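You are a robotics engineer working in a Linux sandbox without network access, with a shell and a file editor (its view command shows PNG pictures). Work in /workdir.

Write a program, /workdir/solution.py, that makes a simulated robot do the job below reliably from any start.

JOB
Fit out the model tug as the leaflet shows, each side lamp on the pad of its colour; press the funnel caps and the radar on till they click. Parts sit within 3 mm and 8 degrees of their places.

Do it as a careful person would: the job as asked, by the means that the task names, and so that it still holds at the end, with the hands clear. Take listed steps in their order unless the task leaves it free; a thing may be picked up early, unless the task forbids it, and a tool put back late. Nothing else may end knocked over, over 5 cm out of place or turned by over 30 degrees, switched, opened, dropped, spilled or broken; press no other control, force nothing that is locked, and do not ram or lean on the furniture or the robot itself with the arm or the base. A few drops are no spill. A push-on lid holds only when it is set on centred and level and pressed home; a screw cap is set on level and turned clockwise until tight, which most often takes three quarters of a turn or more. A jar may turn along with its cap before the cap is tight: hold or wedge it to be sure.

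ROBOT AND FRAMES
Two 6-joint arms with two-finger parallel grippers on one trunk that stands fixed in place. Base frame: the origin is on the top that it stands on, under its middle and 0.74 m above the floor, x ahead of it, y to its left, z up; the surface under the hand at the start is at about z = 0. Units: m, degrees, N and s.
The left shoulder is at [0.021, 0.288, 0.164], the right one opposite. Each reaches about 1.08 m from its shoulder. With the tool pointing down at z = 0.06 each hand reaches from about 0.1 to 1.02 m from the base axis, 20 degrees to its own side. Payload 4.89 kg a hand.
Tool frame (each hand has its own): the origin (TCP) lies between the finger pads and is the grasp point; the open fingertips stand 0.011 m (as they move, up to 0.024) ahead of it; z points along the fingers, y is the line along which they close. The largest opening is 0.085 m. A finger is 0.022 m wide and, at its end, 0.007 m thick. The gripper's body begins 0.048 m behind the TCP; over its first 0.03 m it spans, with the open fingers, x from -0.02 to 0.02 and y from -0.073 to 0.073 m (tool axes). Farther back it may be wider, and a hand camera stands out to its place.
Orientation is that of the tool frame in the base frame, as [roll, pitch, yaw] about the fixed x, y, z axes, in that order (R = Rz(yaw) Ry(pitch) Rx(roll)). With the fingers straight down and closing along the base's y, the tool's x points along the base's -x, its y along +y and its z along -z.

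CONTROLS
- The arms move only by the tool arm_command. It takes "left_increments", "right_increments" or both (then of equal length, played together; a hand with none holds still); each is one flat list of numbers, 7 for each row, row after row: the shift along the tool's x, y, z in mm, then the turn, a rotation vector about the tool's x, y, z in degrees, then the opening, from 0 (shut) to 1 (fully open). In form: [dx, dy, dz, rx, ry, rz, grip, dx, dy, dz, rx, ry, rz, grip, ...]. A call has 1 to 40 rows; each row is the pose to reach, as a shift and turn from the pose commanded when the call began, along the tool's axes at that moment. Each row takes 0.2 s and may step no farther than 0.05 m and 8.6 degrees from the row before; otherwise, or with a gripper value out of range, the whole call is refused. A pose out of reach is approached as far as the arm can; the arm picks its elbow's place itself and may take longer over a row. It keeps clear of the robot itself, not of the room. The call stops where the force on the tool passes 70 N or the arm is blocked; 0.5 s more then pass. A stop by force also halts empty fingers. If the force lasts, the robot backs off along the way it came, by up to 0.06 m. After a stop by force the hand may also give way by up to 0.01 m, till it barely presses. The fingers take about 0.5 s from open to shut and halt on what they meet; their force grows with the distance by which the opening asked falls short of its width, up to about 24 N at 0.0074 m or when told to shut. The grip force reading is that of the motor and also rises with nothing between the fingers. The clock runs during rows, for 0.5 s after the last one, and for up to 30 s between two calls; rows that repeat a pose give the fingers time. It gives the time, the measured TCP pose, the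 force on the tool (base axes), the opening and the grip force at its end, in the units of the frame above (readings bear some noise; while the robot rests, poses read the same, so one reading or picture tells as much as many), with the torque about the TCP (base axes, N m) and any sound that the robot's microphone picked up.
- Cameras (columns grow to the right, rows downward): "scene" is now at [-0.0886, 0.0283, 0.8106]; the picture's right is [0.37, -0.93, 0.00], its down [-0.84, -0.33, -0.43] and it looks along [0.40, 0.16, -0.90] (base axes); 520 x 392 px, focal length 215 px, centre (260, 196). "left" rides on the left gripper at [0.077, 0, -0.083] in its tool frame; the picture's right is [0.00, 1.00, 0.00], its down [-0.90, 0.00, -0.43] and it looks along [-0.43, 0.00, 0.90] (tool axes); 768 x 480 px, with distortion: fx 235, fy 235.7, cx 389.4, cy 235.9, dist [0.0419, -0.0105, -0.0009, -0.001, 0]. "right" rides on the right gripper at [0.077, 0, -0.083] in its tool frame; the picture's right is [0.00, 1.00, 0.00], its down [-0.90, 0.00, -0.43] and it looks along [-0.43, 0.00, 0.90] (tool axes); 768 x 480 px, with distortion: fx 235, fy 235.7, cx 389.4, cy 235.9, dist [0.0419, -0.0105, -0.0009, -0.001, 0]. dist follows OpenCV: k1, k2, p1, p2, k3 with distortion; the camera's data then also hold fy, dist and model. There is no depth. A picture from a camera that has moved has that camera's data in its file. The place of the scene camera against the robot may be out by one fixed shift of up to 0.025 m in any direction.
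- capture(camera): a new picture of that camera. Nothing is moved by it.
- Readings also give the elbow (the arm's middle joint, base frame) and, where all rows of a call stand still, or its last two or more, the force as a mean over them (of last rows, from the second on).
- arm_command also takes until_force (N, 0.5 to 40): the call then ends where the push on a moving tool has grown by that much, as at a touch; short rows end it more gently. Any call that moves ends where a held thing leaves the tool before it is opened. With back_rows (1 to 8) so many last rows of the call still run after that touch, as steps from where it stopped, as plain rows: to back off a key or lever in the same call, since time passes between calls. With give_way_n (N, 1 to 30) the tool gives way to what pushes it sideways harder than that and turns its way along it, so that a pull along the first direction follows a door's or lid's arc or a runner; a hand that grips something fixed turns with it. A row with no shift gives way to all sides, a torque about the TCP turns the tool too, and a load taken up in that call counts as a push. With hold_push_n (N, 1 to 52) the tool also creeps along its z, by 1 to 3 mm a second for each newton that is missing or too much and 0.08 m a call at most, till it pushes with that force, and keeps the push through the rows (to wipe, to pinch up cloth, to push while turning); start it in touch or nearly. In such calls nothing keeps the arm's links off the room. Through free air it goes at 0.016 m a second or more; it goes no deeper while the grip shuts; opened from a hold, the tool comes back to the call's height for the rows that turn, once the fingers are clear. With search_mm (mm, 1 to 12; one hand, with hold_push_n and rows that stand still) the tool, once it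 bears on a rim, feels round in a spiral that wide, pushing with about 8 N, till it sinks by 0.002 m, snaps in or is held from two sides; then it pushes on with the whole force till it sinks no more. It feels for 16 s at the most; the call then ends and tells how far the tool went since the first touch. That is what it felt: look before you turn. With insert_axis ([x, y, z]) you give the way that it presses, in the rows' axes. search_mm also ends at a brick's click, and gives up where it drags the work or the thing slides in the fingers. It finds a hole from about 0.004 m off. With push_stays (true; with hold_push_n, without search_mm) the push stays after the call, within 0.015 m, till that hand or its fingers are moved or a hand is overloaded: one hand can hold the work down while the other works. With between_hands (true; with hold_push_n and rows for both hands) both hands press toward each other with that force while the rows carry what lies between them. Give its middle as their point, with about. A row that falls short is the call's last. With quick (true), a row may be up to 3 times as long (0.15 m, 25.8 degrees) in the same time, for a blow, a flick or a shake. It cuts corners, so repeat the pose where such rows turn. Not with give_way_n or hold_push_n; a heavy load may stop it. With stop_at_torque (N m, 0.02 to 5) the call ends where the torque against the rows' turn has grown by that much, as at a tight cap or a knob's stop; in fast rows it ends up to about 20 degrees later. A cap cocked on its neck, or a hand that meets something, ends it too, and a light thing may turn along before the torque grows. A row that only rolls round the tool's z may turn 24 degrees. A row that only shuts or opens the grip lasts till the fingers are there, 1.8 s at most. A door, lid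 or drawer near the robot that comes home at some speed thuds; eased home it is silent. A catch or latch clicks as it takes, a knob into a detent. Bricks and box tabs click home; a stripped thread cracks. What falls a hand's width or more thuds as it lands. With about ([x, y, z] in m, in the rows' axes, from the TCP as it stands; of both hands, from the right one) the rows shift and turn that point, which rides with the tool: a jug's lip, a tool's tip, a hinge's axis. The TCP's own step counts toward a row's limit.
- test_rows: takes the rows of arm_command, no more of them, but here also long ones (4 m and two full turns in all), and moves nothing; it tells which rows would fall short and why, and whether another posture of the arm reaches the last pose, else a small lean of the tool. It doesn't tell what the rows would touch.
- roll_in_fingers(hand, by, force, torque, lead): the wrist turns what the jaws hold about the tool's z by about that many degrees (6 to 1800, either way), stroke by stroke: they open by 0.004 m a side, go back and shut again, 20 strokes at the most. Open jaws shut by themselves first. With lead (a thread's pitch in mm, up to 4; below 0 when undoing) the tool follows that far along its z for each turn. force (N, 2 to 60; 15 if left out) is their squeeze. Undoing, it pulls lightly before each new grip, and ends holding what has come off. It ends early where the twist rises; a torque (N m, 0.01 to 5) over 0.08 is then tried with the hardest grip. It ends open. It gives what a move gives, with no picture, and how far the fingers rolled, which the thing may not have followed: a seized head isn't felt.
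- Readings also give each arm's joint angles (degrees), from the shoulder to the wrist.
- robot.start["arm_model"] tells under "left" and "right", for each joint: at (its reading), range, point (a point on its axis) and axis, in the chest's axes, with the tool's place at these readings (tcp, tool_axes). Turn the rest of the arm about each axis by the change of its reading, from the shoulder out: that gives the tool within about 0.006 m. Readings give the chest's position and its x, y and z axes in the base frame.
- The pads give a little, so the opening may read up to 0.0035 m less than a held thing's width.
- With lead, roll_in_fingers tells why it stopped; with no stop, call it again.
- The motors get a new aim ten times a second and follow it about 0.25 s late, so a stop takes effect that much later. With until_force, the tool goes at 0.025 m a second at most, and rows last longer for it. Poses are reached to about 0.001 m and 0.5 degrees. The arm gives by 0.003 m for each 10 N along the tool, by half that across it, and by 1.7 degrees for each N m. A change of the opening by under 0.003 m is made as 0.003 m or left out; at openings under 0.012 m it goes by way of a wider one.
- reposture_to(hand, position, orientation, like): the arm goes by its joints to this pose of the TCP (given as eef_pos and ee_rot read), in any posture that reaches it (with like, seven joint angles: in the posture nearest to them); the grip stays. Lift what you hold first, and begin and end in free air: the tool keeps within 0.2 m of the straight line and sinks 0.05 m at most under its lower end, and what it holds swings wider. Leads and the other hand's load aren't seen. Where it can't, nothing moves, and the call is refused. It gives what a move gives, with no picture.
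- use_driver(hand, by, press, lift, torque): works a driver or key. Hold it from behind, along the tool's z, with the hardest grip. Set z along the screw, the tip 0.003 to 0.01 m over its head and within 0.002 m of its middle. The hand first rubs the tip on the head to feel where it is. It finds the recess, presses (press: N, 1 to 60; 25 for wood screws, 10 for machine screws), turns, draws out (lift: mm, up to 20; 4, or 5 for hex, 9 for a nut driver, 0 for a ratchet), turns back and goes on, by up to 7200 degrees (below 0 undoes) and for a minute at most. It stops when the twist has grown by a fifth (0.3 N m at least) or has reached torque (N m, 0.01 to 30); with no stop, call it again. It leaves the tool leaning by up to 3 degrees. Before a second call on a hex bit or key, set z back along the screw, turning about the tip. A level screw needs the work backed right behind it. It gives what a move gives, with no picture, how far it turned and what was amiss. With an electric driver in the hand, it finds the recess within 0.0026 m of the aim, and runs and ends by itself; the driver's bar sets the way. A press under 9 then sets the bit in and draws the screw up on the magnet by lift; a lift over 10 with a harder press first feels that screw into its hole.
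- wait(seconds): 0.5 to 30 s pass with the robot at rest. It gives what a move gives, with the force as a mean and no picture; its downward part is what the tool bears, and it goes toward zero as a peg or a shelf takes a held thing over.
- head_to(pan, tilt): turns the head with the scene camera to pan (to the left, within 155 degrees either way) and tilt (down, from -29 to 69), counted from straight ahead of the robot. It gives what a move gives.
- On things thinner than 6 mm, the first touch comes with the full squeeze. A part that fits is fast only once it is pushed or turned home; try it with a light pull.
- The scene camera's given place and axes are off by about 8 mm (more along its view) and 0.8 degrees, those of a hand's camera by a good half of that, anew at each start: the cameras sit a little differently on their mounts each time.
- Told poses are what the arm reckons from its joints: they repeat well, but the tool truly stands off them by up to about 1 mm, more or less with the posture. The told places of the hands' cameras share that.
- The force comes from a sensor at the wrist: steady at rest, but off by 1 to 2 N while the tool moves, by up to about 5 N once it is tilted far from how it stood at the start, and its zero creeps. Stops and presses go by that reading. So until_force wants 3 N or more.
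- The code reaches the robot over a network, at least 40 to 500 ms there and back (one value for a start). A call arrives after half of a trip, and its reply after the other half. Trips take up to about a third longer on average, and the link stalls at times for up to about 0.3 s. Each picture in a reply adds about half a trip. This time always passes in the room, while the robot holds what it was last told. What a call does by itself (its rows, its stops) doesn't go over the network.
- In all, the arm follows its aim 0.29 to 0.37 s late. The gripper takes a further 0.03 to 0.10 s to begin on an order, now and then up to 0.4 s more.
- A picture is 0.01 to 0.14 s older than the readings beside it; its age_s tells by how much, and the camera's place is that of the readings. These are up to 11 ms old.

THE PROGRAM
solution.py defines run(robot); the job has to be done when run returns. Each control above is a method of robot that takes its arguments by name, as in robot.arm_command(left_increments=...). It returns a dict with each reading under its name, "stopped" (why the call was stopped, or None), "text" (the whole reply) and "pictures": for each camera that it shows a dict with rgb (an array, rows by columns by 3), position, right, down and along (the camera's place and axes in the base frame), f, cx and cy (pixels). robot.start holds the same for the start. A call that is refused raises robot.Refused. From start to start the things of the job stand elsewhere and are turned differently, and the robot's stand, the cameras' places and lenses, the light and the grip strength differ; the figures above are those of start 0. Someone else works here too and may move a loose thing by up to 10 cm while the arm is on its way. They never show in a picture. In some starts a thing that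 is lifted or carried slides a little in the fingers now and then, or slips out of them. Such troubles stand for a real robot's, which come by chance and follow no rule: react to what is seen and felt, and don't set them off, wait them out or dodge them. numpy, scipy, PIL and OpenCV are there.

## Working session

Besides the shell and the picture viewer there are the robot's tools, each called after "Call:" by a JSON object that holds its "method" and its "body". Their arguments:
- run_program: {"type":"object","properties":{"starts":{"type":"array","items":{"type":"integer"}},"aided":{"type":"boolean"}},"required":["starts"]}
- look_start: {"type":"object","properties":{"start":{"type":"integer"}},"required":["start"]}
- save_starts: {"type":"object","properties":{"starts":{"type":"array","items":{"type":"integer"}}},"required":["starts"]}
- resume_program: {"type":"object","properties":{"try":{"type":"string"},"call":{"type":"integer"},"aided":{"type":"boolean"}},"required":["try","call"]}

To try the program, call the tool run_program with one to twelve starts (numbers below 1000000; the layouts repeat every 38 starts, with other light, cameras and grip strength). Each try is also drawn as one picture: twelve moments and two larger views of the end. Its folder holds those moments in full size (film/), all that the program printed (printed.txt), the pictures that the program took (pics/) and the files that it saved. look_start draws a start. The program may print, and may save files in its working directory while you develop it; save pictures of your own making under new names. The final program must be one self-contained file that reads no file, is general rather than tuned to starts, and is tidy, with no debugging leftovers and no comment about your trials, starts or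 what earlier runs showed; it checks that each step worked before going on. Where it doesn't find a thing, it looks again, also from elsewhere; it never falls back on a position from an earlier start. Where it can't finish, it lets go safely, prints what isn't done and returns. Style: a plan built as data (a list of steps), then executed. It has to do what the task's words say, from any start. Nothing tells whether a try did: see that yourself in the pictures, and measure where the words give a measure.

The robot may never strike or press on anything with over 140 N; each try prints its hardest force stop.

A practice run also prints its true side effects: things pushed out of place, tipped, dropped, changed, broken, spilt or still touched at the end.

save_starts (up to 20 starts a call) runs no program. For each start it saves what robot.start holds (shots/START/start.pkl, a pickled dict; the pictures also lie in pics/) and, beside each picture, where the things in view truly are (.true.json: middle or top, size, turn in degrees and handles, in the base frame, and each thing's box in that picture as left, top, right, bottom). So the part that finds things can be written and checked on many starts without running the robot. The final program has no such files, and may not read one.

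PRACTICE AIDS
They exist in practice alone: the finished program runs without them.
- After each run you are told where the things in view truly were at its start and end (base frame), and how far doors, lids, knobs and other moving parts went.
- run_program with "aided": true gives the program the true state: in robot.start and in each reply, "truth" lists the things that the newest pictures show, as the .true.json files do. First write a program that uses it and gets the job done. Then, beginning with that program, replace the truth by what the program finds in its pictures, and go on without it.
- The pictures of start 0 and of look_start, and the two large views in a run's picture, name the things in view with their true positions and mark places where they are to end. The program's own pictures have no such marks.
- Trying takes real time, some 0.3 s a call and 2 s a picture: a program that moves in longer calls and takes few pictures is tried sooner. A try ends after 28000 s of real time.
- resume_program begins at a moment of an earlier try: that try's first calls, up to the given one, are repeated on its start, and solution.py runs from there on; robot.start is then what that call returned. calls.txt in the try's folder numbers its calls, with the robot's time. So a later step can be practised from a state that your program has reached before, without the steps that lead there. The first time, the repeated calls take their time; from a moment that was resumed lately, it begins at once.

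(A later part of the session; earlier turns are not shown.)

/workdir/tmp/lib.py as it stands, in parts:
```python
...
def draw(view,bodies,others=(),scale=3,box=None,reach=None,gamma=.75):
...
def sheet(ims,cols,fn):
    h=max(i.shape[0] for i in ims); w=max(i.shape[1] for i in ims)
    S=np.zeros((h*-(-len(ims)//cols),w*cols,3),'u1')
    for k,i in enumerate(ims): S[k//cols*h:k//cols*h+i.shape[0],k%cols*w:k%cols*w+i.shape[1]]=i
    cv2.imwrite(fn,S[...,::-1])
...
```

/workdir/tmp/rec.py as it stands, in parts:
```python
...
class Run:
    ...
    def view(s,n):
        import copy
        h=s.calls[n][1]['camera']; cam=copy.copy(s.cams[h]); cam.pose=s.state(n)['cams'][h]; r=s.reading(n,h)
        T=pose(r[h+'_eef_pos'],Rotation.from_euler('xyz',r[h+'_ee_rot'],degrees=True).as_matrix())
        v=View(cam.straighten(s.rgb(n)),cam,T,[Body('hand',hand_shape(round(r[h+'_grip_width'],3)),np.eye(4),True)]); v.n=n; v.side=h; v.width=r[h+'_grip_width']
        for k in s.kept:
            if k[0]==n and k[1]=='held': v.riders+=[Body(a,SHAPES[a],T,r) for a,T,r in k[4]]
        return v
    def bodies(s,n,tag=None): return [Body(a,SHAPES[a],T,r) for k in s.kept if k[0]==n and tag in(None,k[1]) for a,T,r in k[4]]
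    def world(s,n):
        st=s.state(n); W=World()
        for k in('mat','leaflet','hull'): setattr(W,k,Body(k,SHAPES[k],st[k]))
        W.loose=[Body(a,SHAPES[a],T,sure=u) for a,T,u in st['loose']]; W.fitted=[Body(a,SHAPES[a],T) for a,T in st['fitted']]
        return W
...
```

Call:
{"method": "run_program", "body": {"starts": [266,267,268,269,270,271,272,273,274,275,276,277]}}

```text
start 266: the program ran to its end; ended at 1365 s after 694 calls; force stops 0; side effects: none; picture: runs/023_start266/film.png
truly, at the start (base frame, m): tug hull middle [0.265, 0.105, 0.046], turned -90.0 degrees; wheelhouse middle [0.42, 0.399, 0.027], turned 121.0 degrees; funnel middle [0.144, 0.001, 0.024], turned 57.0 degrees; funnel middle [0.205, -0.274, 0.032], turned 25.0 degrees; wheelhouse roof middle [0.33, 0.349, 0.019], turned -90.0 degrees; mast middle [0.426, -0.08, 0.039], turned 93.0 degrees; red side lamp middle [0.34, 0.041, 0.018], turned 175.0 degrees; green side lamp middle [0.339, -0.195, 0.018], turned 112.0 degrees; towing winch middle [0.461, 0.249, 0.024], turned -69.0 degrees; work boat middle [0.44, 0.322, 0.017], turned 76.0 degrees; capstan middle [0.28, -0.236, 0.021], turned -153.0 degrees; bollard middle [0.492, 0.117, 0.007], turned -71.0 degrees; bollard middle [0.487, -0.085, 0.01], turned 88.0 degrees; bollard middle [0.426, -0.042, 0.018], turned -16.0 degrees; bollard middle [0.391, -0.075, 0.018], turned -32.0 degrees; funnel cap middle [0.229, -0.114, 0.016], turned 134.0 degrees
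truly, at the end (base frame, m): tug hull middle [0.265, 0.105, 0.046], turned -90.0 degrees; deckhouse middle [0.265, 0.083, 0.093], turned -90.0 degrees; wheelhouse middle [0.265, 0.053, 0.121], turned -90.0 degrees; funnel middle [0.25, 0.121, 0.126], turned -69.0 degrees; funnel middle [0.281, 0.12, 0.126], turned 65.0 degrees; wheelhouse roof middle [0.265, 0.053, 0.143], turned -90.0 degrees; mast middle [0.265, 0.073, 0.175], turned 30.0 degrees; searchlight middle [0.265, 0.033, 0.157], turned -90.0 degrees; red side lamp middle [0.286, 0.054, 0.154], turned -174.0 degrees; green side lamp middle [0.244, 0.054, 0.154], turned 132.0 degrees; towing winch middle [0.265, 0.171, 0.09], turned -90.0 degrees; work boat middle [0.265, 0.217, 0.083], turned 90.0 degrees; capstan middle [0.265, -0.035, 0.087], turned -155.0 degrees; bollard middle [0.238, -0.003, 0.084], turned -139.0 degrees; bollard middle [0.287, 0.253, 0.084], turned 147.0 degrees; bollard middle [0.292, -0.003, 0.084], turned -55.0 degrees
work boat: the fingers did not close on the work boat as they should
deckhouse: the part slipped out of the fingers
wheelhouse: the part slipped out of the fingers
wheelhouse: the part slipped out of the fingers
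green lamp: the green lamp has shifted in the fingers
The tug is fitted out.

start 267: the program ran to its end; ended at 1023 s after 544 calls; force stops 0; side effects: none; picture: runs/023_start267/film.png
truly, at the start (base frame, m): tug hull middle [0.2, 0.065, 0.046], turned 105.0 degrees; deckhouse middle [0.203, 0.357, 0.027], turned 63.0 degrees; wheelhouse middle [0.477, 0.37, 0.023], turned 63.0 degrees; funnel middle [0.205, -0.216, 0.032], turned -165.0 degrees; funnel middle [0.344, -0.392, 0.032], turned 96.0 degrees; wheelhouse roof middle [0.432, 0.178, 0.019], turned 8.0 degrees; mast middle [0.388, -0.293, 0.039], turned -163.0 degrees; searchlight middle [0.398, -0.385, 0.021], turned -39.0 degrees; red side lamp middle [0.338, -0.142, 0.018], turned 50.0 degrees; green side lamp middle [0.453, -0.084, 0.018], turned -1.0 degrees; towing winch middle [0.361, 0.362, 0.024], turned -17.0 degrees; work boat middle [0.43, 0.289, 0.017], turned 74.0 degrees; capstan middle [0.209, -0.394, 0.021], turned 176.0 degrees; bollard middle [0.319, -0.251, 0.018], turned -165.0 degrees; bollard middle [0.404, -0.257, 0.018], turned -8.0 degrees; bollard middle [0.368, -0.18, 0.018], turned -66.0 degrees
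truly, at the end (base frame, m): tug hull middle [0.2, 0.065, 0.046], turned 105.0 degrees; deckhouse middle [0.195, 0.087, 0.093], turned 105.0 degrees; wheelhouse middle [0.187, 0.115, 0.121], turned 105.0 degrees; funnel middle [0.219, 0.054, 0.126], turned -162.0 degrees; funnel middle [0.19, 0.046, 0.126], turned 180.0 degrees; wheelhouse roof middle [0.187, 0.116, 0.143], turned 106.0 degrees; mast middle [0.193, 0.097, 0.175], turned -59.0 degrees; searchlight middle [0.182, 0.134, 0.157], turned 106.0 degrees; red side lamp middle [0.168, 0.109, 0.154], turned 54.0 degrees; towing winch middle [0.217, 0.001, 0.09], turned 105.0 degrees; work boat middle [0.229, -0.043, 0.083], turned 105.0 degrees; capstan middle [0.164, 0.201, 0.087], turned 152.0 degrees; bollard middle [0.259, -0.072, 0.084], turned -130.0 degrees; bollard middle [0.217, -0.084, 0.084], turned -22.0 degrees; bollard middle [0.199, 0.177, 0.084], turned -22.0 degrees; bollard middle [0.146, 0.163, 0.084], turned -157.0 degrees
The tug is fitted out.

start 268: the program ran to its end; ended at 1233 s after 635 calls; force stops 0; side effects: none; picture: runs/023_start268/film.png
truly, at the start (base frame, m): tug hull middle [0.265, 0.055, 0.046], turned -90.0 degrees; deckhouse middle [0.229, 0.418, 0.027], turned 71.0 degrees; wheelhouse middle [0.321, 0.285, 0.027], turned -131.0 degrees; funnel middle [0.09, -0.102, 0.024], turned 148.0 degrees; funnel middle [0.491, -0.353, 0.011], turned -140.0 degrees; wheelhouse roof middle [0.421, 0.201, 0.019], turned 29.0 degrees; mast middle [0.463, -0.138, 0.039], turned -140.0 degrees; searchlight middle [0.279, -0.316, 0.021], turned -24.0 degrees; red side lamp middle [0.294, -0.257, 0.018], turned 121.0 degrees; green side lamp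 middle [0.406, -0.084, 0.018], turned -8.0 degrees; towing winch middle [0.327, 0.456, 0.022], turned 15.0 degrees; work boat middle [0.455, 0.305, 0.017], turned -95.0 degrees; capstan middle [0.224, -0.31, 0.021], turned 85.0 degrees; bollard middle [0.368, 0.071, 0.018], turned 77.0 degrees; bollard middle [0.371, -0.041, 0.018], turned -16.0 degrees; bollard middle [0.371, -0.138, 0.018], turned 162.0 degrees
truly, at the end (base frame, m): tug hull middle [0.26, 0.062, 0.046], turned -90.0 degrees; deckhouse middle [0.261, 0.041, 0.093], turned -90.0 degrees; wheelhouse middle [0.261, 0.011, 0.121], turned -91.0 degrees; funnel middle [0.276, 0.079, 0.126], turned 138.0 degrees; funnel middle [0.246, 0.079, 0.126], turned 164.0 degrees; wheelhouse roof middle [0.261, 0.011, 0.143], turned -91.0 degrees; mast middle [0.262, 0.031, 0.175], turned -67.0 degrees; searchlight middle [0.261, -0.009, 0.157], turned -91.0 degrees; red side lamp middle [0.282, 0.011, 0.154], turned 132.0 degrees; green side lamp middle [0.24, 0.012, 0.154], turned -56.0 degrees; towing winch middle [0.261, 0.128, 0.09], turned -90.0 degrees; work boat middle [0.26, 0.174, 0.083], turned -90.0 degrees; capstan middle [0.261, -0.077, 0.087], turned 116.0 degrees; bollard middle [0.234, -0.045, 0.084], turned 92.0 degrees; bollard middle [0.288, -0.045, 0.084], turned -9.0 degrees; bollard middle [0.238, 0.21, 0.084], turned -164.0 degrees
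deckhouse: the deckhouse does not go onto its peg
funnel: the part slipped out of the fingers
roof: the part slipped out of the fingers
The tug is fitted out.

start 269: the program ran to its end; ended at 1192 s after 590 calls; force stops 0; side effects: none; picture: runs/023_start269/film.png
truly, at the start (base frame, m): tug hull middle [0.207, 0.023, 0.044], turned -121.0 degrees; deckhouse middle [0.231, 0.432, 0.027], turned -171.0 degrees; wheelhouse middle [0.215, 0.246, 0.027], turned -174.0 degrees; funnel middle [0.227, -0.177, 0.032], turned -90.0 degrees; funnel middle [0.265, -0.289, 0.032], turned 169.0 degrees; wheelhouse roof middle [0.432, 0.197, 0.019], turned 155.0 degrees; mast middle [0.42, -0.26, 0.039], turned 146.0 degrees; searchlight middle [0.262, -0.333, 0.021], turned -25.0 degrees; red side lamp middle [0.472, -0.263, 0.018], turned 177.0 degrees; green side lamp middle [0.462, -0.081, 0.018], turned 100.0 degrees; towing winch middle [0.339, 0.44, 0.024], turned -19.0 degrees; work boat middle [0.436, 0.454, 0.015], turned -26.0 degrees; capstan middle [0.164, -0.278, 0.01], turned 82.0 degrees; bollard middle [0.373, -0.109, 0.018], turned -156.0 degrees; bollard middle [0.371, 0.058, 0.018], turned -68.0 degrees; bollard middle [0.461, -0.231, 0.018], turned -4.0 degrees
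truly, at the end (base frame, m): tug hull middle [0.207, 0.023, 0.044], turned -121.0 degrees; deckhouse middle [0.193, 0.004, 0.091], turned -121.0 degrees; funnel middle [0.223, 0.029, 0.125], turned -70.0 degrees; funnel middle [0.198, 0.045, 0.124], turned -168.0 degrees; wheelhouse roof middle [0.175, -0.022, 0.14], turned -120.0 degrees; mast middle [0.184, -0.004, 0.173], turned 81.0 degrees; searchlight middle [0.165, -0.039, 0.154], turned -120.0 degrees; red side lamp middle [0.194, -0.031, 0.152], turned 102.0 degrees; green side lamp middle [0.157, -0.01, 0.15], turned 89.0 degrees; towing winch middle [0.238, 0.08, 0.09], turned -121.0 degrees; work boat middle [0.263, 0.119, 0.085], turned -121.0 degrees; capstan middle [0.133, -0.097, 0.081], turned 166.0 degrees; bollard middle [0.262, 0.162, 0.086], turned -130.0 degrees; bollard middle [0.172, -0.083, 0.081], turned -78.0 degrees; bollard middle [0.299, 0.139, 0.088], turned -14.0 degrees; bollard middle [0.127, -0.055, 0.078], turned 174.0 degrees
The tug is fitted out.

start 270: the program ran to its end; ended at 1452 s after 641 calls; force stops 0; side effects: none; picture: runs/023_start270/film.png
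truly, at the start (base frame, m): tug hull middle [0.265, 0.055, 0.046], turned -90.0 degrees; deckhouse middle [0.189, 0.318, 0.026], turned 10.0 degrees; wheelhouse middle [0.444, 0.238, 0.027], turned 127.0 degrees; funnel middle [0.127, -0.018, 0.024], turned 17.0 degrees; funnel middle [0.476, -0.365, 0.011], turned 4.0 degrees; wheelhouse roof middle [0.453, 0.45, 0.018], turned 135.0 degrees; mast middle [0.404, 0.099, 0.039], turned -128.0 degrees; searchlight middle [0.382, -0.343, 0.013], turned -13.0 degrees; red side lamp middle [0.342, -0.133, 0.018], turned 47.0 degrees; green side lamp middle [0.329, -0.238, 0.018], turned -12.0 degrees; towing winch middle [0.222, 0.401, 0.024], turned 68.0 degrees; work boat middle [0.354, 0.191, 0.017], turned 161.0 degrees; capstan middle [0.33, -0.349, 0.01], turned -144.0 degrees; bollard middle [0.362, -0.08, 0.018], turned 69.0 degrees; bollard middle [0.448, -0.035, 0.018], turned 56.0 degrees; bollard middle [0.486, -0.296, 0.007], turned 72.0 degrees
truly, at the end (base frame, m): tug hull middle [0.265, 0.055, 0.046], turned -90.0 degrees; deckhouse middle [0.265, 0.033, 0.093], turned -90.0 degrees; wheelhouse middle [0.265, 0.004, 0.121], turned -90.0 degrees; funnel middle [0.279, 0.071, 0.126], turned 19.0 degrees; funnel middle [0.249, 0.071, 0.126], turned 176.0 degrees; wheelhouse roof middle [0.265, 0.003, 0.143], turned -90.0 degrees; mast middle [0.265, 0.023, 0.175], turned -159.0 degrees; searchlight middle [0.265, -0.017, 0.157], turned -90.0 degrees; red side lamp middle [0.285, 0.004, 0.154], turned 110.0 degrees; green side lamp middle [0.243, 0.004, 0.154], turned 30.0 degrees; towing winch middle [0.265, 0.121, 0.09], turned -90.0 degrees; work boat middle [0.265, 0.167, 0.083], turned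 90.0 degrees; capstan middle [0.265, -0.085, 0.087], turned -93.0 degrees; bollard middle [0.243, 0.203, 0.084], turned 105.0 degrees; bollard middle [0.292, -0.053, 0.084], turned 65.0 degrees; bollard middle [0.238, -0.053, 0.084], turned -26.0 degrees
bollard: the fingers met something on the way to the bollard
capstan: the part slipped out of the fingers
The tug is fitted out.

start 271: the program ran to its end; ended at 1392 s after 577 calls; force stops 0; side effects: none; picture: runs/023_start271/film.png
truly, at the start (base frame, m): tug hull middle [0.265, 0.055, 0.046], turned -90.0 degrees; deckhouse middle [0.314, 0.333, 0.027], turned -86.0 degrees; wheelhouse middle [0.459, 0.264, 0.027], turned 13.0 degrees; funnel middle [0.211, -0.153, 0.032], turned 107.0 degrees; funnel middle [0.301, -0.378, 0.011], turned 0.0 degrees; wheelhouse roof middle [0.432, 0.338, 0.019], turned 179.0 degrees; mast middle [0.345, 0.067, 0.039], turned -115.0 degrees; searchlight middle [0.339, -0.346, 0.013], turned -65.0 degrees; red side lamp middle [0.465, -0.124, 0.018], turned -21.0 degrees; green side lamp middle [0.506, -0.246, 0.01], turned -30.0 degrees; towing winch middle [0.486, 0.458, 0.02], turned -145.0 degrees; work boat middle [0.378, 0.193, 0.017], turned -29.0 degrees; capstan middle [0.436, -0.33, 0.021], turned 106.0 degrees; bollard middle [0.37, -0.297, 0.018], turned -1.0 degrees; bollard middle [0.439, -0.04, 0.018], turned 16.0 degrees; bollard middle [0.494, -0.304, 0.007], turned -89.0 degrees
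truly, at the end (base frame, m): tug hull middle [0.265, 0.055, 0.046], turned -90.0 degrees; deckhouse middle [0.265, 0.033, 0.093], turned -90.0 degrees; wheelhouse middle [0.265, 0.004, 0.121], turned -90.0 degrees; funnel middle [0.28, 0.071, 0.126], turned 140.0 degrees; funnel middle [0.25, 0.071, 0.126], turned 160.0 degrees; wheelhouse roof middle [0.265, 0.003, 0.143], turned -90.0 degrees; mast middle [0.265, 0.023, 0.175], turned -8.0 degrees; searchlight middle [0.265, -0.017, 0.157], turned -90.0 degrees; red side lamp middle [0.286, 0.004, 0.154], turned -32.0 degrees; green side lamp middle [0.244, 0.004, 0.154], turned -100.0 degrees; towing winch middle [0.265, 0.121, 0.09], turned 90.0 degrees; work boat middle [0.265, 0.167, 0.083], turned -90.0 degrees; capstan middle [0.265, -0.085, 0.087], turned 135.0 degrees; bollard middle [0.287, 0.203, 0.084], turned 84.0 degrees; bollard middle [0.292, -0.053, 0.084], turned 30.0 degrees; bollard middle [0.238, -0.053, 0.084], turned -172.0 degrees
The tug is fitted out.

start 272: the program ran to its end; ended at 1170 s after 592 calls; force stops 0; side effects: none; picture: runs/023_start272/film.png
truly, at the start (base frame, m): tug hull middle [0.209, 0.042, 0.044], turned 123.0 degrees; deckhouse middle [0.21, 0.322, 0.027], turned -163.0 degrees; wheelhouse middle [0.225, 0.458, 0.024], turned 177.0 degrees; funnel middle [0.227, -0.177, 0.032], turned -90.0 degrees; funnel middle [0.196, -0.233, 0.032], turned -145.0 degrees; wheelhouse roof middle [0.417, 0.205, 0.019], turned -179.0 degrees; mast middle [0.387, 0.128, 0.039], turned -103.0 degrees; red side lamp middle [0.484, 0.033, 0.01], turned -58.0 degrees; green side lamp middle [0.447, -0.304, 0.018], turned -157.0 degrees; towing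 winch middle [0.348, 0.424, 0.024], turned 4.0 degrees; work boat middle [0.453, 0.34, 0.017], turned -114.0 degrees; capstan middle [0.388, -0.325, 0.021], turned 163.0 degrees; bollard middle [0.492, -0.139, 0.007], turned -89.0 degrees; bollard middle [0.38, -0.192, 0.018], turned -174.0 degrees; bollard middle [0.458, 0.134, 0.018], turned 176.0 degrees; funnel cap middle [0.295, -0.344, 0.012], turned 45.0 degrees
truly, at the end (base frame, m): tug hull middle [0.209, 0.042, 0.044], turned 123.0 degrees; deckhouse middle [0.195, 0.06, 0.091], turned 123.0 degrees; funnel middle [0.226, 0.037, 0.125], turned -72.0 degrees; funnel middle [0.202, 0.02, 0.124], turned -106.0 degrees; wheelhouse roof middle [0.176, 0.085, 0.14], turned 124.0 degrees; mast middle [0.186, 0.069, 0.173], turned -127.0 degrees; searchlight middle [0.164, 0.102, 0.154], turned 125.0 degrees; red side lamp middle [0.159, 0.073, 0.151], turned 168.0 degrees; towing winch middle [0.243, -0.013, 0.09], turned 123.0 degrees; work boat middle [0.269, -0.052, 0.085], turned -57.0 degrees; capstan middle [0.13, 0.159, 0.082], turned -146.0 degrees; bollard middle [0.27, -0.093, 0.085], turned -154.0 degrees; bollard middle [0.17, 0.147, 0.081], turned 41.0 degrees; bollard middle [0.307, -0.07, 0.087], turned -155.0 degrees; bollard middle [0.125, 0.117, 0.079], turned -171.0 degrees; funnel cap middle [0.225, 0.037, 0.151], turned -24.0 degrees
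The tug is fitted out.

start 273: the program ran to its end; ended at 1074 s after 524 calls; force stops 0; side effects: none; picture: runs/023_start273/film.png
truly, at the start (base frame, m): tug hull middle [0.268, -0.031, 0.046], turned -91.0 degrees; deckhouse middle [0.21, 0.355, 0.027], turned 91.0 degrees; wheelhouse middle [0.402, 0.125, 0.027], turned -87.0 degrees; funnel middle [0.141, -0.132, 0.024], turned 34.0 degrees; funnel middle [0.259, -0.304, 0.032], turned 74.0 degrees; wheelhouse roof middle [0.349, 0.287, 0.019], turned -52.0 degrees; mast middle [0.386, -0.009, 0.039], turned 83.0 degrees; searchlight middle [0.266, -0.416, 0.021], turned 30.0 degrees; red side lamp middle [0.447, -0.28, 0.018], turned -28.0 degrees; green side lamp middle [0.48, -0.209, 0.01], turned 98.0 degrees; towing winch middle [0.442, 0.365, 0.021], turned 88.0 degrees; work boat middle [0.465, 0.218, 0.017], turned 146.0 degrees; capstan middle [0.394, -0.413, 0.021], turned -25.0 degrees; bollard middle [0.314, -0.268, 0.018], turned -16.0 degrees; bollard middle [0.405, -0.309, 0.018], turned -44.0 degrees; bollard middle [0.425, -0.367, 0.018], turned -63.0 degrees
truly, at the end (base frame, m): tug hull middle [0.268, -0.031, 0.046], turned -91.0 degrees; deckhouse middle [0.267, -0.053, 0.093], turned -92.0 degrees; wheelhouse middle [0.267, -0.083, 0.121], turned -91.0 degrees; funnel middle [0.254, -0.015, 0.126], turned 2.0 degrees; funnel middle [0.284, -0.016, 0.126], turned 96.0 degrees; wheelhouse roof middle [0.267, -0.083, 0.143], turned -90.0 degrees; mast middle [0.267, -0.063, 0.175], turned 144.0 degrees; searchlight middle [0.267, -0.103, 0.157], turned -90.0 degrees; red side lamp middle [0.287, -0.082, 0.154], turned -17.0 degrees; green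 side lamp middle [0.245, -0.082, 0.154], turned 72.0 degrees; towing winch middle [0.27, 0.034, 0.09], turned 89.0 degrees; work boat middle [0.271, 0.08, 0.083], turned 89.0 degrees; capstan middle [0.265, -0.172, 0.087], turned 13.0 degrees; bollard middle [0.293, -0.14, 0.084], turned 7.0 degrees; bollard middle [0.25, 0.117, 0.084], turned 17.0 degrees; bollard middle [0.294, 0.116, 0.084], turned 15.0 degrees
The tug is fitted out.

start 274: the program ran to its end; ended at 1101 s after 581 calls; force stops 0; side effects: none; picture: runs/023_start274/film.png
truly, at the start (base frame, m): tug hull middle [0.275, 0.05, 0.046], turned -91.0 degrees; deckhouse middle [0.237, 0.297, 0.027], turned 150.0 degrees; wheelhouse middle [0.26, 0.412, 0.027], turned -118.0 degrees; funnel middle [0.177, -0.097, 0.024], turned -21.0 degrees; funnel middle [0.306, -0.368, 0.011], turned 177.0 degrees; wheelhouse roof middle [0.375, 0.348, 0.019], turned 95.0 degrees; mast middle [0.374, -0.286, 0.039], turned -102.0 degrees; searchlight middle [0.461, -0.323, 0.021], turned 145.0 degrees; red side lamp middle [0.355, -0.192, 0.018], turned 103.0 degrees; green side lamp middle [0.427, -0.144, 0.018], turned 154.0 degrees; towing winch middle [0.409, 0.266, 0.024], turned 45.0 degrees; work boat middle [0.408, 0.163, 0.017], turned -59.0 degrees; capstan middle [0.22, -0.356, 0.01], turned 27.0 degrees; bollard middle [0.484, 0.067, 0.018], turned -161.0 degrees; bollard middle [0.435, 0.039, 0.018], turned -93.0 degrees; bollard middle [0.475, -0.035, 0.018], turned -100.0 degrees
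truly, at the end (base frame, m): tug hull middle [0.275, 0.05, 0.046], turned -91.0 degrees; deckhouse middle [0.275, 0.027, 0.093], turned -91.0 degrees; wheelhouse middle [0.274, -0.002, 0.121], turned -91.0 degrees; funnel middle [0.29, 0.065, 0.126], turned 47.0 degrees; funnel middle [0.26, 0.066, 0.126], turned 1.0 degrees; wheelhouse roof middle [0.274, -0.002, 0.143], turned -90.0 degrees; mast middle [0.275, 0.017, 0.175], turned -132.0 degrees; searchlight middle [0.275, -0.022, 0.157], turned -92.0 degrees; red side lamp middle [0.296, -0.001, 0.154], turned 171.0 degrees; green side lamp middle [0.254, -0.001, 0.154], turned 180.0 degrees; towing winch middle [0.276, 0.115, 0.09], turned -91.0 degrees; work boat middle [0.277, 0.162, 0.083], turned -91.0 degrees; capstan middle [0.272, -0.091, 0.087], turned 18.0 degrees; bollard middle [0.246, -0.058, 0.084], turned -134.0 degrees; bollard middle [0.3, -0.059, 0.084], turned -80.0 degrees; bollard middle [0.255, 0.198, 0.084], turned -67.0 degrees
The tug is fitted out.

start 275: the program ran to its end; ended at 1145 s after 571 calls; force stops 0; side effects: none; picture: runs/023_start275/film.png
truly, at the start (base frame, m): tug hull middle [0.215, 0.055, 0.046], turned -90.0 degrees; deckhouse middle [0.285, 0.303, 0.027], turned 164.0 degrees; wheelhouse middle [0.274, 0.451, 0.026], turned -49.0 degrees; funnel middle [0.108, -0.081, 0.024], turned 172.0 degrees; funnel middle [0.214, -0.192, 0.032], turned 132.0 degrees; wheelhouse roof middle [0.387, 0.144, 0.019], turned 11.0 degrees; mast middle [0.437, -0.008, 0.031], turned 90.0 degrees; searchlight middle [0.201, -0.147, 0.021], turned -40.0 degrees; red side lamp middle [0.383, -0.063, 0.018], turned -2.0 degrees; green side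 lamp middle [0.324, -0.237, 0.018], turned -6.0 degrees; towing winch middle [0.371, 0.452, 0.023], turned -126.0 degrees; work boat middle [0.404, 0.26, 0.017], turned 121.0 degrees; capstan middle [0.119, -0.229, 0.01], turned 88.0 degrees; bollard middle [0.299, 0.109, 0.018], turned 61.0 degrees; bollard middle [0.294, -0.146, 0.018], turned 18.0 degrees; bollard middle [0.311, -0.064, 0.018], turned -131.0 degrees
truly, at the end (base frame, m): tug hull middle [0.215, 0.054, 0.046], turned -90.0 degrees; deckhouse middle [0.215, 0.033, 0.093], turned -91.0 degrees; funnel middle [0.231, 0.07, 0.126], turned -147.0 degrees; funnel middle [0.201, 0.07, 0.126], turned 176.0 degrees; wheelhouse roof middle [0.215, 0.002, 0.143], turned -91.0 degrees; mast middle [0.216, 0.022, 0.175], turned -169.0 degrees; searchlight middle [0.215, -0.018, 0.157], turned -92.0 degrees; red side lamp middle [0.236, 0.003, 0.154], turned 48.0 degrees; green side lamp middle [0.194, 0.003, 0.154], turned 29.0 degrees; towing winch middle [0.216, 0.12, 0.09], turned 90.0 degrees; work boat middle [0.216, 0.167, 0.083], turned 90.0 degrees; capstan middle [0.215, -0.086, 0.087], turned 157.0 degrees; bollard middle [0.188, -0.054, 0.084], turned 108.0 degrees; bollard middle [0.194, 0.202, 0.084], turned 55.0 degrees; bollard middle [0.242, -0.054, 0.084], turned -109.0 degrees; bollard middle [0.238, 0.202, 0.084], turned 159.0 degrees
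The tug is fitted out.

start 276: the program ran to its end; ended at 955 s after 522 calls; force stops 0; side effects: none; picture: runs/023_start276/film.png
truly, at the start (base frame, m): tug hull middle [0.192, 0.014, 0.044], turned -118.0 degrees; deckhouse middle [0.19, 0.273, 0.026], turned -96.0 degrees; wheelhouse middle [0.39, 0.147, 0.027], turned 90.0 degrees; funnel middle [0.151, -0.201, 0.024], turned -100.0 degrees; funnel middle [0.213, -0.267, 0.032], turned 127.0 degrees; wheelhouse roof middle [0.477, 0.384, 0.018], turned -115.0 degrees; mast middle [0.365, 0.052, 0.039], turned 5.0 degrees; searchlight middle [0.284, -0.278, 0.021], turned -155.0 degrees; red side lamp middle [0.484, -0.233, 0.01], turned -138.0 degrees; green side lamp middle [0.374, -0.285, 0.018], turned 64.0 degrees; towing winch middle [0.308, 0.377, 0.024], turned 80.0 degrees; work boat middle [0.355, 0.295, 0.017], turned -145.0 degrees; capstan middle [0.277, -0.324, 0.021], turned -65.0 degrees; bollard middle [0.328, -0.328, 0.018], turned 91.0 degrees; bollard middle [0.398, -0.044, 0.018], turned -102.0 degrees; bollard middle [0.433, -0.183, 0.018], turned -21.0 degrees
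truly, at the end (base frame, m): tug hull middle [0.191, 0.014, 0.044], turned -118.0 degrees; deckhouse middle [0.178, -0.005, 0.09], turned -118.0 degrees; wheelhouse middle [0.162, -0.032, 0.117], turned -118.0 degrees; funnel middle [0.18, 0.035, 0.124], turned -154.0 degrees; funnel middle [0.207, 0.021, 0.125], turned 132.0 degrees; wheelhouse roof middle [0.161, -0.032, 0.139], turned -119.0 degrees; mast middle [0.169, -0.015, 0.172], turned -42.0 degrees; searchlight middle [0.15, -0.05, 0.153], turned -119.0 degrees; red side lamp middle [0.179, -0.041, 0.151], turned -144.0 degrees; green side lamp middle [0.143, -0.021, 0.149], turned 69.0 degrees; towing winch middle [0.219, 0.073, 0.09], turned 62.0 degrees; work boat middle [0.241, 0.113, 0.085], turned 62.0 degrees; capstan middle [0.123, -0.109, 0.08], turned -34.0 degrees; bollard middle [0.277, 0.134, 0.088], turned 156.0 degrees; bollard middle [0.115, -0.068, 0.077], turned -92.0 degrees; bollard middle [0.239, 0.155, 0.086], turned 36.0 degrees
The tug is fitted out.

start 277: the program ran to its end; ended at 1169 s after 593 calls; force stops 0; side effects: none; picture: runs/023_start277/film.png
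truly, at the start (base frame, m): tug hull middle [0.215, 0.055, 0.046], turned -90.0 degrees; deckhouse middle [0.4, 0.437, 0.027], turned -88.0 degrees; wheelhouse middle [0.302, 0.407, 0.027], turned 89.0 degrees; funnel middle [0.072, -0.072, 0.024], turned 44.0 degrees; wheelhouse roof middle [0.229, 0.285, 0.019], turned -121.0 degrees; mast middle [0.301, -0.101, 0.039], turned -52.0 degrees; red side lamp middle [0.362, 0.055, 0.018], turned -112.0 degrees; green side lamp middle [0.437, -0.105, 0.01], turned 178.0 degrees; towing winch middle [0.409, 0.163, 0.024], turned 137.0 degrees; work boat middle [0.159, 0.358, 0.017], turned 2.0 degrees; capstan middle [0.36, -0.348, 0.01], turned 155.0 degrees; bollard middle [0.455, -0.204, 0.01], turned 176.0 degrees; bollard middle [0.327, -0.192, 0.018], turned 83.0 degrees; bollard middle [0.345, -0.117, 0.018], turned 138.0 degrees; bollard middle [0.346, 0.132, 0.018], turned -66.0 degrees; funnel cap middle [0.228, -0.247, 0.016], turned -74.0 degrees
truly, at the end (base frame, m): tug hull middle [0.215, 0.055, 0.046], turned -90.0 degrees; deckhouse middle [0.215, 0.033, 0.093], turned -90.0 degrees; wheelhouse middle [0.216, 0.004, 0.121], turned -90.0 degrees; funnel middle [0.23, 0.071, 0.126], turned 47.0 degrees; funnel middle [0.2, 0.071, 0.126], turned -133.0 degrees; wheelhouse roof middle [0.216, 0.003, 0.143], turned -90.0 degrees; mast middle [0.216, 0.023, 0.175], turned 5.0 degrees; searchlight middle [0.216, -0.017, 0.157], turned -90.0 degrees; red side lamp middle [0.237, 0.004, 0.154], turned -134.0 degrees; green side lamp middle [0.195, 0.004, 0.154], turned -25.0 degrees; towing winch middle [0.215, 0.121, 0.09], turned 90.0 degrees; work boat middle [0.215, 0.167, 0.083], turned 90.0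 degrees; capstan middle [0.215, -0.085, 0.087], turned -20.0 degrees; bollard middle [0.237, 0.203, 0.084], turned -131.0 degrees; bollard middle [0.193, 0.203, 0.084], turned 124.0 degrees; bollard middle [0.242, -0.053, 0.084], turned 170.0 degrees
bollard: the fingers did not close on the bollard as they should
work boat: the arm fell short
work boat: the arm fell short
green lamp: the fingers met something on the way to the green lamp
The tug is fitted out.
```

```bash
cd /workdir; ls runs/023_start268; grep -n "STEP 7 " -A48 runs/023_start268/log.txt | cut -c1-190
```

```text
calls.txt
film
film.png
log.txt
pics
printed.txt
record.pkl
solution.py
109:184 359s STEP 7 deckhouse cpu 107.77 MB 248
110-184 359s move deckhouse final right at [228. 418.  26.] w58 tilt0 lean12>12 sure=False cost2.4
111-197 396s inspect deckhouse 1.19 0.32 [-0.0 -0.2 0.5 -0.2 -0.3 -0.0] 0.28
112-197 396s move deckhouse final right at [229. 418.  26.] w58 tilt0 lean12>12 sure=True cost2.2
113-200 402s confirm 0.77 1.19 [-0.0 -0.0 -0.0 -0.0 -0.1 -0.0]
114-202 407s at grasp [-0.2 -0.2 0.2 -0.1 0.2 0.2] [0.6 0.5 0.2]
115-203 409s width 58.30 58.00 [0.6 0.1 0.1]
116-204 409s settled 0.37 [-0.2 -0.6 0.3] [-0.3 0.5 -0.8]
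117-208 418s held 0.35 0.36 [0.0 0.2 -0.1 -0.1 0.0 -0.0]
118-208 418s HULL refit 0.11
119-208 418s hull 0.21 [-2.2 -3.0 -6.0 -2.8 1.8 -0.9]
120-210 422s held 0.33 0.34 [-0.0 -0.0 0.0 -0.1 0.0 0.0]
121-210 422s HULL refit 0.10
122-210 422s hull 0.17 [-1.1 7.2 0.7 4.8 0.4 0.6]
123-212 426s lined up [-0.6 -0.9 15.6]
124-214 429s lowered [-0.1 -0.1 7.6]
125-216 430s SLID 0.11 0.32 [-0.2 0.2 0.1 0.6 -2.6 -0.5]
126-216 430s HULL refit 0.14
127-216 430s hull 0.19 [-4.4 1.0 0.8 4.3 -1.9 0.5]
128-218 434s lined up [-0.5 0.2 12.3]
129-220 437s lowered [-0.6 0.0 8.5]
130-221 446s REPLY stopped in row 2 (right hand): it sank and bears again, or is held from two sides; the commanded pose is now the measured one ['the right tool went since the first touch: 
131-221 446s searched [-0.2 -0.0 6.2] ['stopped in row 2 (right hand): it sank and bears again, or is held from two sides; the commanded pose is now the measured one']
132-223 447s held 0.11 0.14 [0.2 0.1 -0.6 -0.9 -1.7 -0.3]
133-223 447s HULL refit 0.13
134-223 447s hull 0.16 [-1.5 -6.0 0.2 -0.9 1.0 -0.5]
135-225 451s lined up [-0.5 0.8 14.4]
136-228 455s lowered [-0.8 -1.2 10.9]
137-229 472s searched [-1.1 0.5 10.9] []
138-231 475s TROUBLE the deckhouse does not go onto its peg
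139-236 484s held 0.06 0.08 [-0.6 -0.1 -2.0 -0.3 -8.2 -0.0]
140-240 494s move deckhouse final right at [ 336. -165.   25.] w58 tilt0 lean0>6 sure=True cost0.2
141-242 495s confirm 1.27 1.19 [-0.3 -0.3 1.9 -0.3 0.1 -0.0]
142-244 497s confirm 1.25 1.19 [0.2 0.3 0.0 0.0 -0.0 0.0]
143-246 502s at grasp [-0.1 0.1 -0.1 -0.1 0.2 0.0] [0.5 0.8 0.8]
144-247 504s width 58.00 58.00 [-0.5 0.2 2.4]
145-248 504s settled 0.34 [0.4 -0.1 0.2] [-0.6 0.2 -0.1]
146-252 512s SLID 0.05 0.32 [0.2 0.2 -5.4 -0.3 -0.3 0.0]
147-252 512s HULL refit 0.12
148-252 512s hull 0.20 [0.7 -0.5 3.0 -5.3 -0.1 0.8]
149-254 515s held 0.33 0.33 [-0.0 -0.1 0.0 -0.1 -0.1 -0.0]
150-254 515s hull 0.15 [0.3 -0.3 -0.5 -0.0 -0.2 -0.2]
151-255 517s lined up [0.2 -0.4 11.1]
152-257 521s lowered [-0.3 -0.7 3.0]
153-258 523s pushed [-0.3 -0.6 3.0]
154-261 526s hull 0.22 [1.0 -0.6 2.2 0.0 -0.9 -0.1]
155-261 526s sits deckhouse 1.31 0.40 [-0.1 -0.0 0.4 -0.1 0.0 0.2] [249.7 189.9]
156-261 526s STEP 8 funnel cpu 119.79 MB 248
157-261 526s move funnel final right at [  91. -102.   24.] w22 tilt0 lean0>0 sure=True cost0.0
```

```bash
cd /workdir && grep -n "TROUBLE" -B7 -A3 runs/023_start277/log.txt | cut -c1-330; echo; grep -n "TROUBLE the fingers" -B6 -A4 runs/023_start266/log.txt runs/023_start270/log.txt | cut -c18-220
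```

```text
3-45 78s room 0.33 0.55 0.36
4-45 78s survey 81.29 missing [] hull [215.0 54.9 45.5] -89.98 0.01 winch:0.77 deckhouse:0.76
5-45 78s STEP 0 bollard cpu 81.29 MB 248
6-45 78s move bollard final right at [ 455. -204.   10.] w16 tilt0 lean0>0 sure=True cost0.0
7-48 114s confirm 1.16 1.06 [0.1 -0.3 -0.0 -0.0 0.0 -0.0]
8-50 119s at grasp [-0.0 0.5 -0.1 0.1 -0.0 -0.0] [0.6 0.0 0.4]
9-51 120s width 0.00 15.80 [0.4 -0.4 0.3]
10:51 120s TROUBLE the fingers did not close on the bollard as they should
11-53 124s move bollard final right at [ 455. -204.   10.] w16 tilt0 lean0>0 sure=False cost0.0
12-59 134s inspect bollard
13-59 134s move bollard final right at [ 468. -276.   10.] w16 tilt1 lean1>0 sure=True cost0.0
--
89-168 334s sits capstan 1.31 0.40 [-0.2 -0.0 -0.1 -0.1 -0.3 0.9] []
90-168 334s STEP 5 work boat cpu 101.49 MB 248
91-168 334s move work boat aside right at [159. 358.  17.] w24 tilt0 lean25>25 sure=False cost4.5
92-175 352s inspect work boat 0.86 0.22 [0.9 -1.1 0.5 0.2 -2.3 0.1] 2.29
93-175 352s move work boat aside right at [159. 359.  17.] w24 tilt2 lean25>25 sure=True cost4.5
94-179 365s confirm 0.94 0.86 [-0.5 -0.4 -0.5 -0.2 2.3 0.2]
95-180 367s REPLY None ["right hand out of reach, approached as far as the arm can: row 2 (row 2: the arm would meet the robot's body; short by 0.004 m and 0.0 degrees)"]
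96:180 367s TROUBLE the arm fell short
97-181 368s REPLY None ["right hand out of reach, approached as far as the arm can: row 1 (row 1: the arm would meet the robot's body; short by 0.005 m and 2.0 degrees)"]
98:182 369s TROUBLE the arm fell short
99-182 369s move work boat aside left at [159. 359.  17.] w24 tilt0 lean33>33 sure=False cost5.3
100-190 386s inspect work boat 0.92 0.24 [-1.4 0.5 1.2 0.7 4.8 -0.2] 4.82
101-190 386s move work boat aside right at [159. 359.  18.] w24 tilt5 lean33>33 sure=True cost4.8
--
262-446 890s lowered [-0.4 0.2 -0.2]
263-449 893s hull 0.22 [-0.0 -0.5 -0.1 -0.0 -0.1 -0.0]
264-449 893s sits searchlight 0.86 0.24 [0.0 0.2 -0.0 0.1 0.0 0.8] [148.5 125.4 95.4 113.4]
265-449 893s STEP 15 green lamp cpu 135.92 MB 248
266-449 893s pads green 0.44 -0.73
267-449 893s move green lamp final right at [ 437. -105.   10.] w13 tilt0 lean0>0 sure=True cost0.3
268-451 898s confirm 1.03 0.95 [-0.1 -0.1 -0.0 -0.0 0.0 -0.0]
269:453 903s TROUBLE the fingers met something on the way to the green lamp
270-454 905s pads green 0.44 -0.73
271-454 905s move green lamp final right at [ 437. -105.   10.] w13 tilt0 lean12>12 sure=False cost0.4
272-460 916s inspect green lamp 0.96 0.20 [0.1 -0.2 0.2 -0.6 0.0 53.4] 0.61

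/log.txt-92-173 340s move work boat final right at [440. 322.  17.] w24 tilt0 lean0>0 sure=False cost0.3
/log.txt-93-179 354s inspect work boat 0.81 0.17 [-0.4 0.3 0.6 -1.5 0.6 -179.9] 1.05
/log.txt-94-179 354s move work boat final right at [440. 322.  18.] w24 tilt1 lean1>0 sure=True cost0.2
/log.txt-95-183 364s confirm 0.69 0.81 [-0.3 -0.0 -0.6 0.4 1.0 -0.3]
/log.txt-96-185 369s at grasp [0.5 -0.1 0.5 0.0 -0.1 0.1] [0.7 -1.1 0.3]
/log.txt-97-186 370s width 0.00 24.00 [0.6 -0.8 0.3]
/log.txt:98:186 370s TROUBLE the fingers did not close on the work boat as they should
/log.txt-99-188 374s move work boat final right at [440. 322.  17.] w24 tilt0 lean0>0 sure=False cost0.3
/log.txt-100-194 384s inspect work boat
/log.txt-101-194 384s move work boat final right at [379. 285.  17.] w24 tilt1 lean1>0 sure=False cost0.0
/log.txt-102-200 398s inspect work boat 0.84 0.19 [-0.4 -0.2 0.1 0.6 0.7 -0.0] 1.38

/log.txt-46-97 225s sits bollard 0.86 0.26 [0.2 0.1 0.1 0.1 -0.2 -0.0] []
/log.txt-47-97 225s STEP 3 bollard cpu 87.35 MB 248
/log.txt-48-97 225s move bollard aside right at [ 486. -296.    7.] w16 tilt84 lean0>6 sure=False cost-0.1
/log.txt-49-103 242s inspect bollard 1.02 0.26 [-0.5 0.6 0.4 0.9 0.6 0.2] 83.43
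/log.txt-50-103 242s move bollard aside right at [ 486. -296.    7.] w16 tilt83 lean0>7 sure=True cost-0.1
/log.txt-51-107 255s confirm 1.13 1.02 [-0.1 -0.1 0.0 0.0 0.6 -0.1]
/log.txt:52:109 261s TROUBLE the fingers met something on the way to the bollard
/log.txt-53-110 263s move bollard aside right at [ 486. -296.    7.] w16 tilt83 lean14>16 sure=False cost0.5
/log.txt-54-117 283s inspect bollard 0.88 0.17 [0.5 0.2 0.2 0.7 -4.9 99.5] 82.13
/log.txt-55-117 283s move bollard aside right at [ 487. -296.    7.] w16 tilt82 lean20>12 sure=True cost0.3
/log.txt-56-121 296s confirm 1.08 0.88 [-0.3 0.4 -0.1 3.4 1.8 -0.1]
```

```bash
cd /workdir && export OMP_NUM_THREADS=1 && grep -c "HULL refit" runs/02[0-3]*/log.txt | grep -v ":0" ; cat > tmp/h.py <<'E'
exec(open('tmp/rec.py').read())
R=Run('023_start268/'); ims=[]
for n in (208,210,252):
    v=R.view(n); W=R.world(n)
    ims.append(draw(v,[W.hull,*W.fitted],box=(84,0,684,400),scale=1.3)); ims.append(draw(v,R.bodies(n,'hull'),box=(84,0,684,400),scale=1.3))
sheet(ims,2,'tmp/o.png')
E
python3 tmp/h.py; sed -n 88,108p runs/023_start268/log.txt | cut -c1-150
```

```text
runs/020_start133/log.txt:2
runs/020_start138/log.txt:1
runs/020_start143/log.txt:1
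runs/020_start148/log.txt:2
runs/020_start149/log.txt:1
runs/020_start150/log.txt:1
runs/021_start212/log.txt:2
runs/021_start218/log.txt:1
runs/021_start220/log.txt:3
runs/021_start222/log.txt:1
runs/022_start232/log.txt:3
runs/022_start240/log.txt:1
runs/022_start249/log.txt:1
runs/023_start267/log.txt:2
runs/023_start268/log.txt:6
runs/023_start270/log.txt:2
runs/023_start274/log.txt:1
runs/023_start275/log.txt:1
151 289s hull 0.23 [-0.1 0.1 -0.1 0.0 -0.1 -0.1]
152 290s lined up [-0.6 0.2 11.2]
154 295s lowered [-0.1 0.2 1.4]
157 298s hull 0.22 [0.1 -0.3 0.0 -0.1 0.1 0.1]
157 298s sits work boat 0.90 0.20 [-0.1 0.5 0.3 1.3 0.1 0.2] [144.8 40.8 67.6 43.3]
157 298s STEP 6 winch cpu 100.39 MB 248
157 298s move winch final left at [326. 456.  21.] w42 tilt15 lean15>0 sure=False cost0.7
163 310s inspect winch 0.78 0.15 [-2.4 0.7 -0.4 0.2 0.3 -0.2] 15.20
163 310s move winch final left at [329. 456.  20.] w42 tilt15 lean15>0 sure=True cost0.9
170 334s confirm 0.58 0.78 [0.2 -0.2 -0.1 -0.5 -0.3 0.0]
172 339s at grasp [-0.1 -0.4 -0.5 -0.1 0.2 0.1] [-0.3 0.6 1.2]
173 340s width 42.40 42.00 [-0.1 0.2 0.7]
174 340s settled 0.10 [0.6 0.1 -0.1] [0.4 0.6 -0.5]
177 347s SLID 0.07 0.19 [0.3 -0.1 -1.2 -0.0 -0.2 -0.4]
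177 347s hull 0.22 [0.1 -1.7 -0.3 -0.1 -0.1 -0.0]
179 350s held 0.17 0.18 [-0.2 -0.0 -0.5 0.6 -1.4 -0.2]
179 350s hull 0.19 [-0.5 -0.1 0.1 -0.0 0.2 -0.1]
180 351s lined up [0.0 0.2 12.4]
181 356s lowered [-0.8 0.0 -1.5]
184 359s hull 0.22 [0.2 -0.1 0.4 0.1 -0.3 -0.1]
184 359s sits winch 0.75 0.28 [0.7 0.1 0.8 0.0 0.5 -0.4] [145.4 50.9 45.8 75.5]
```

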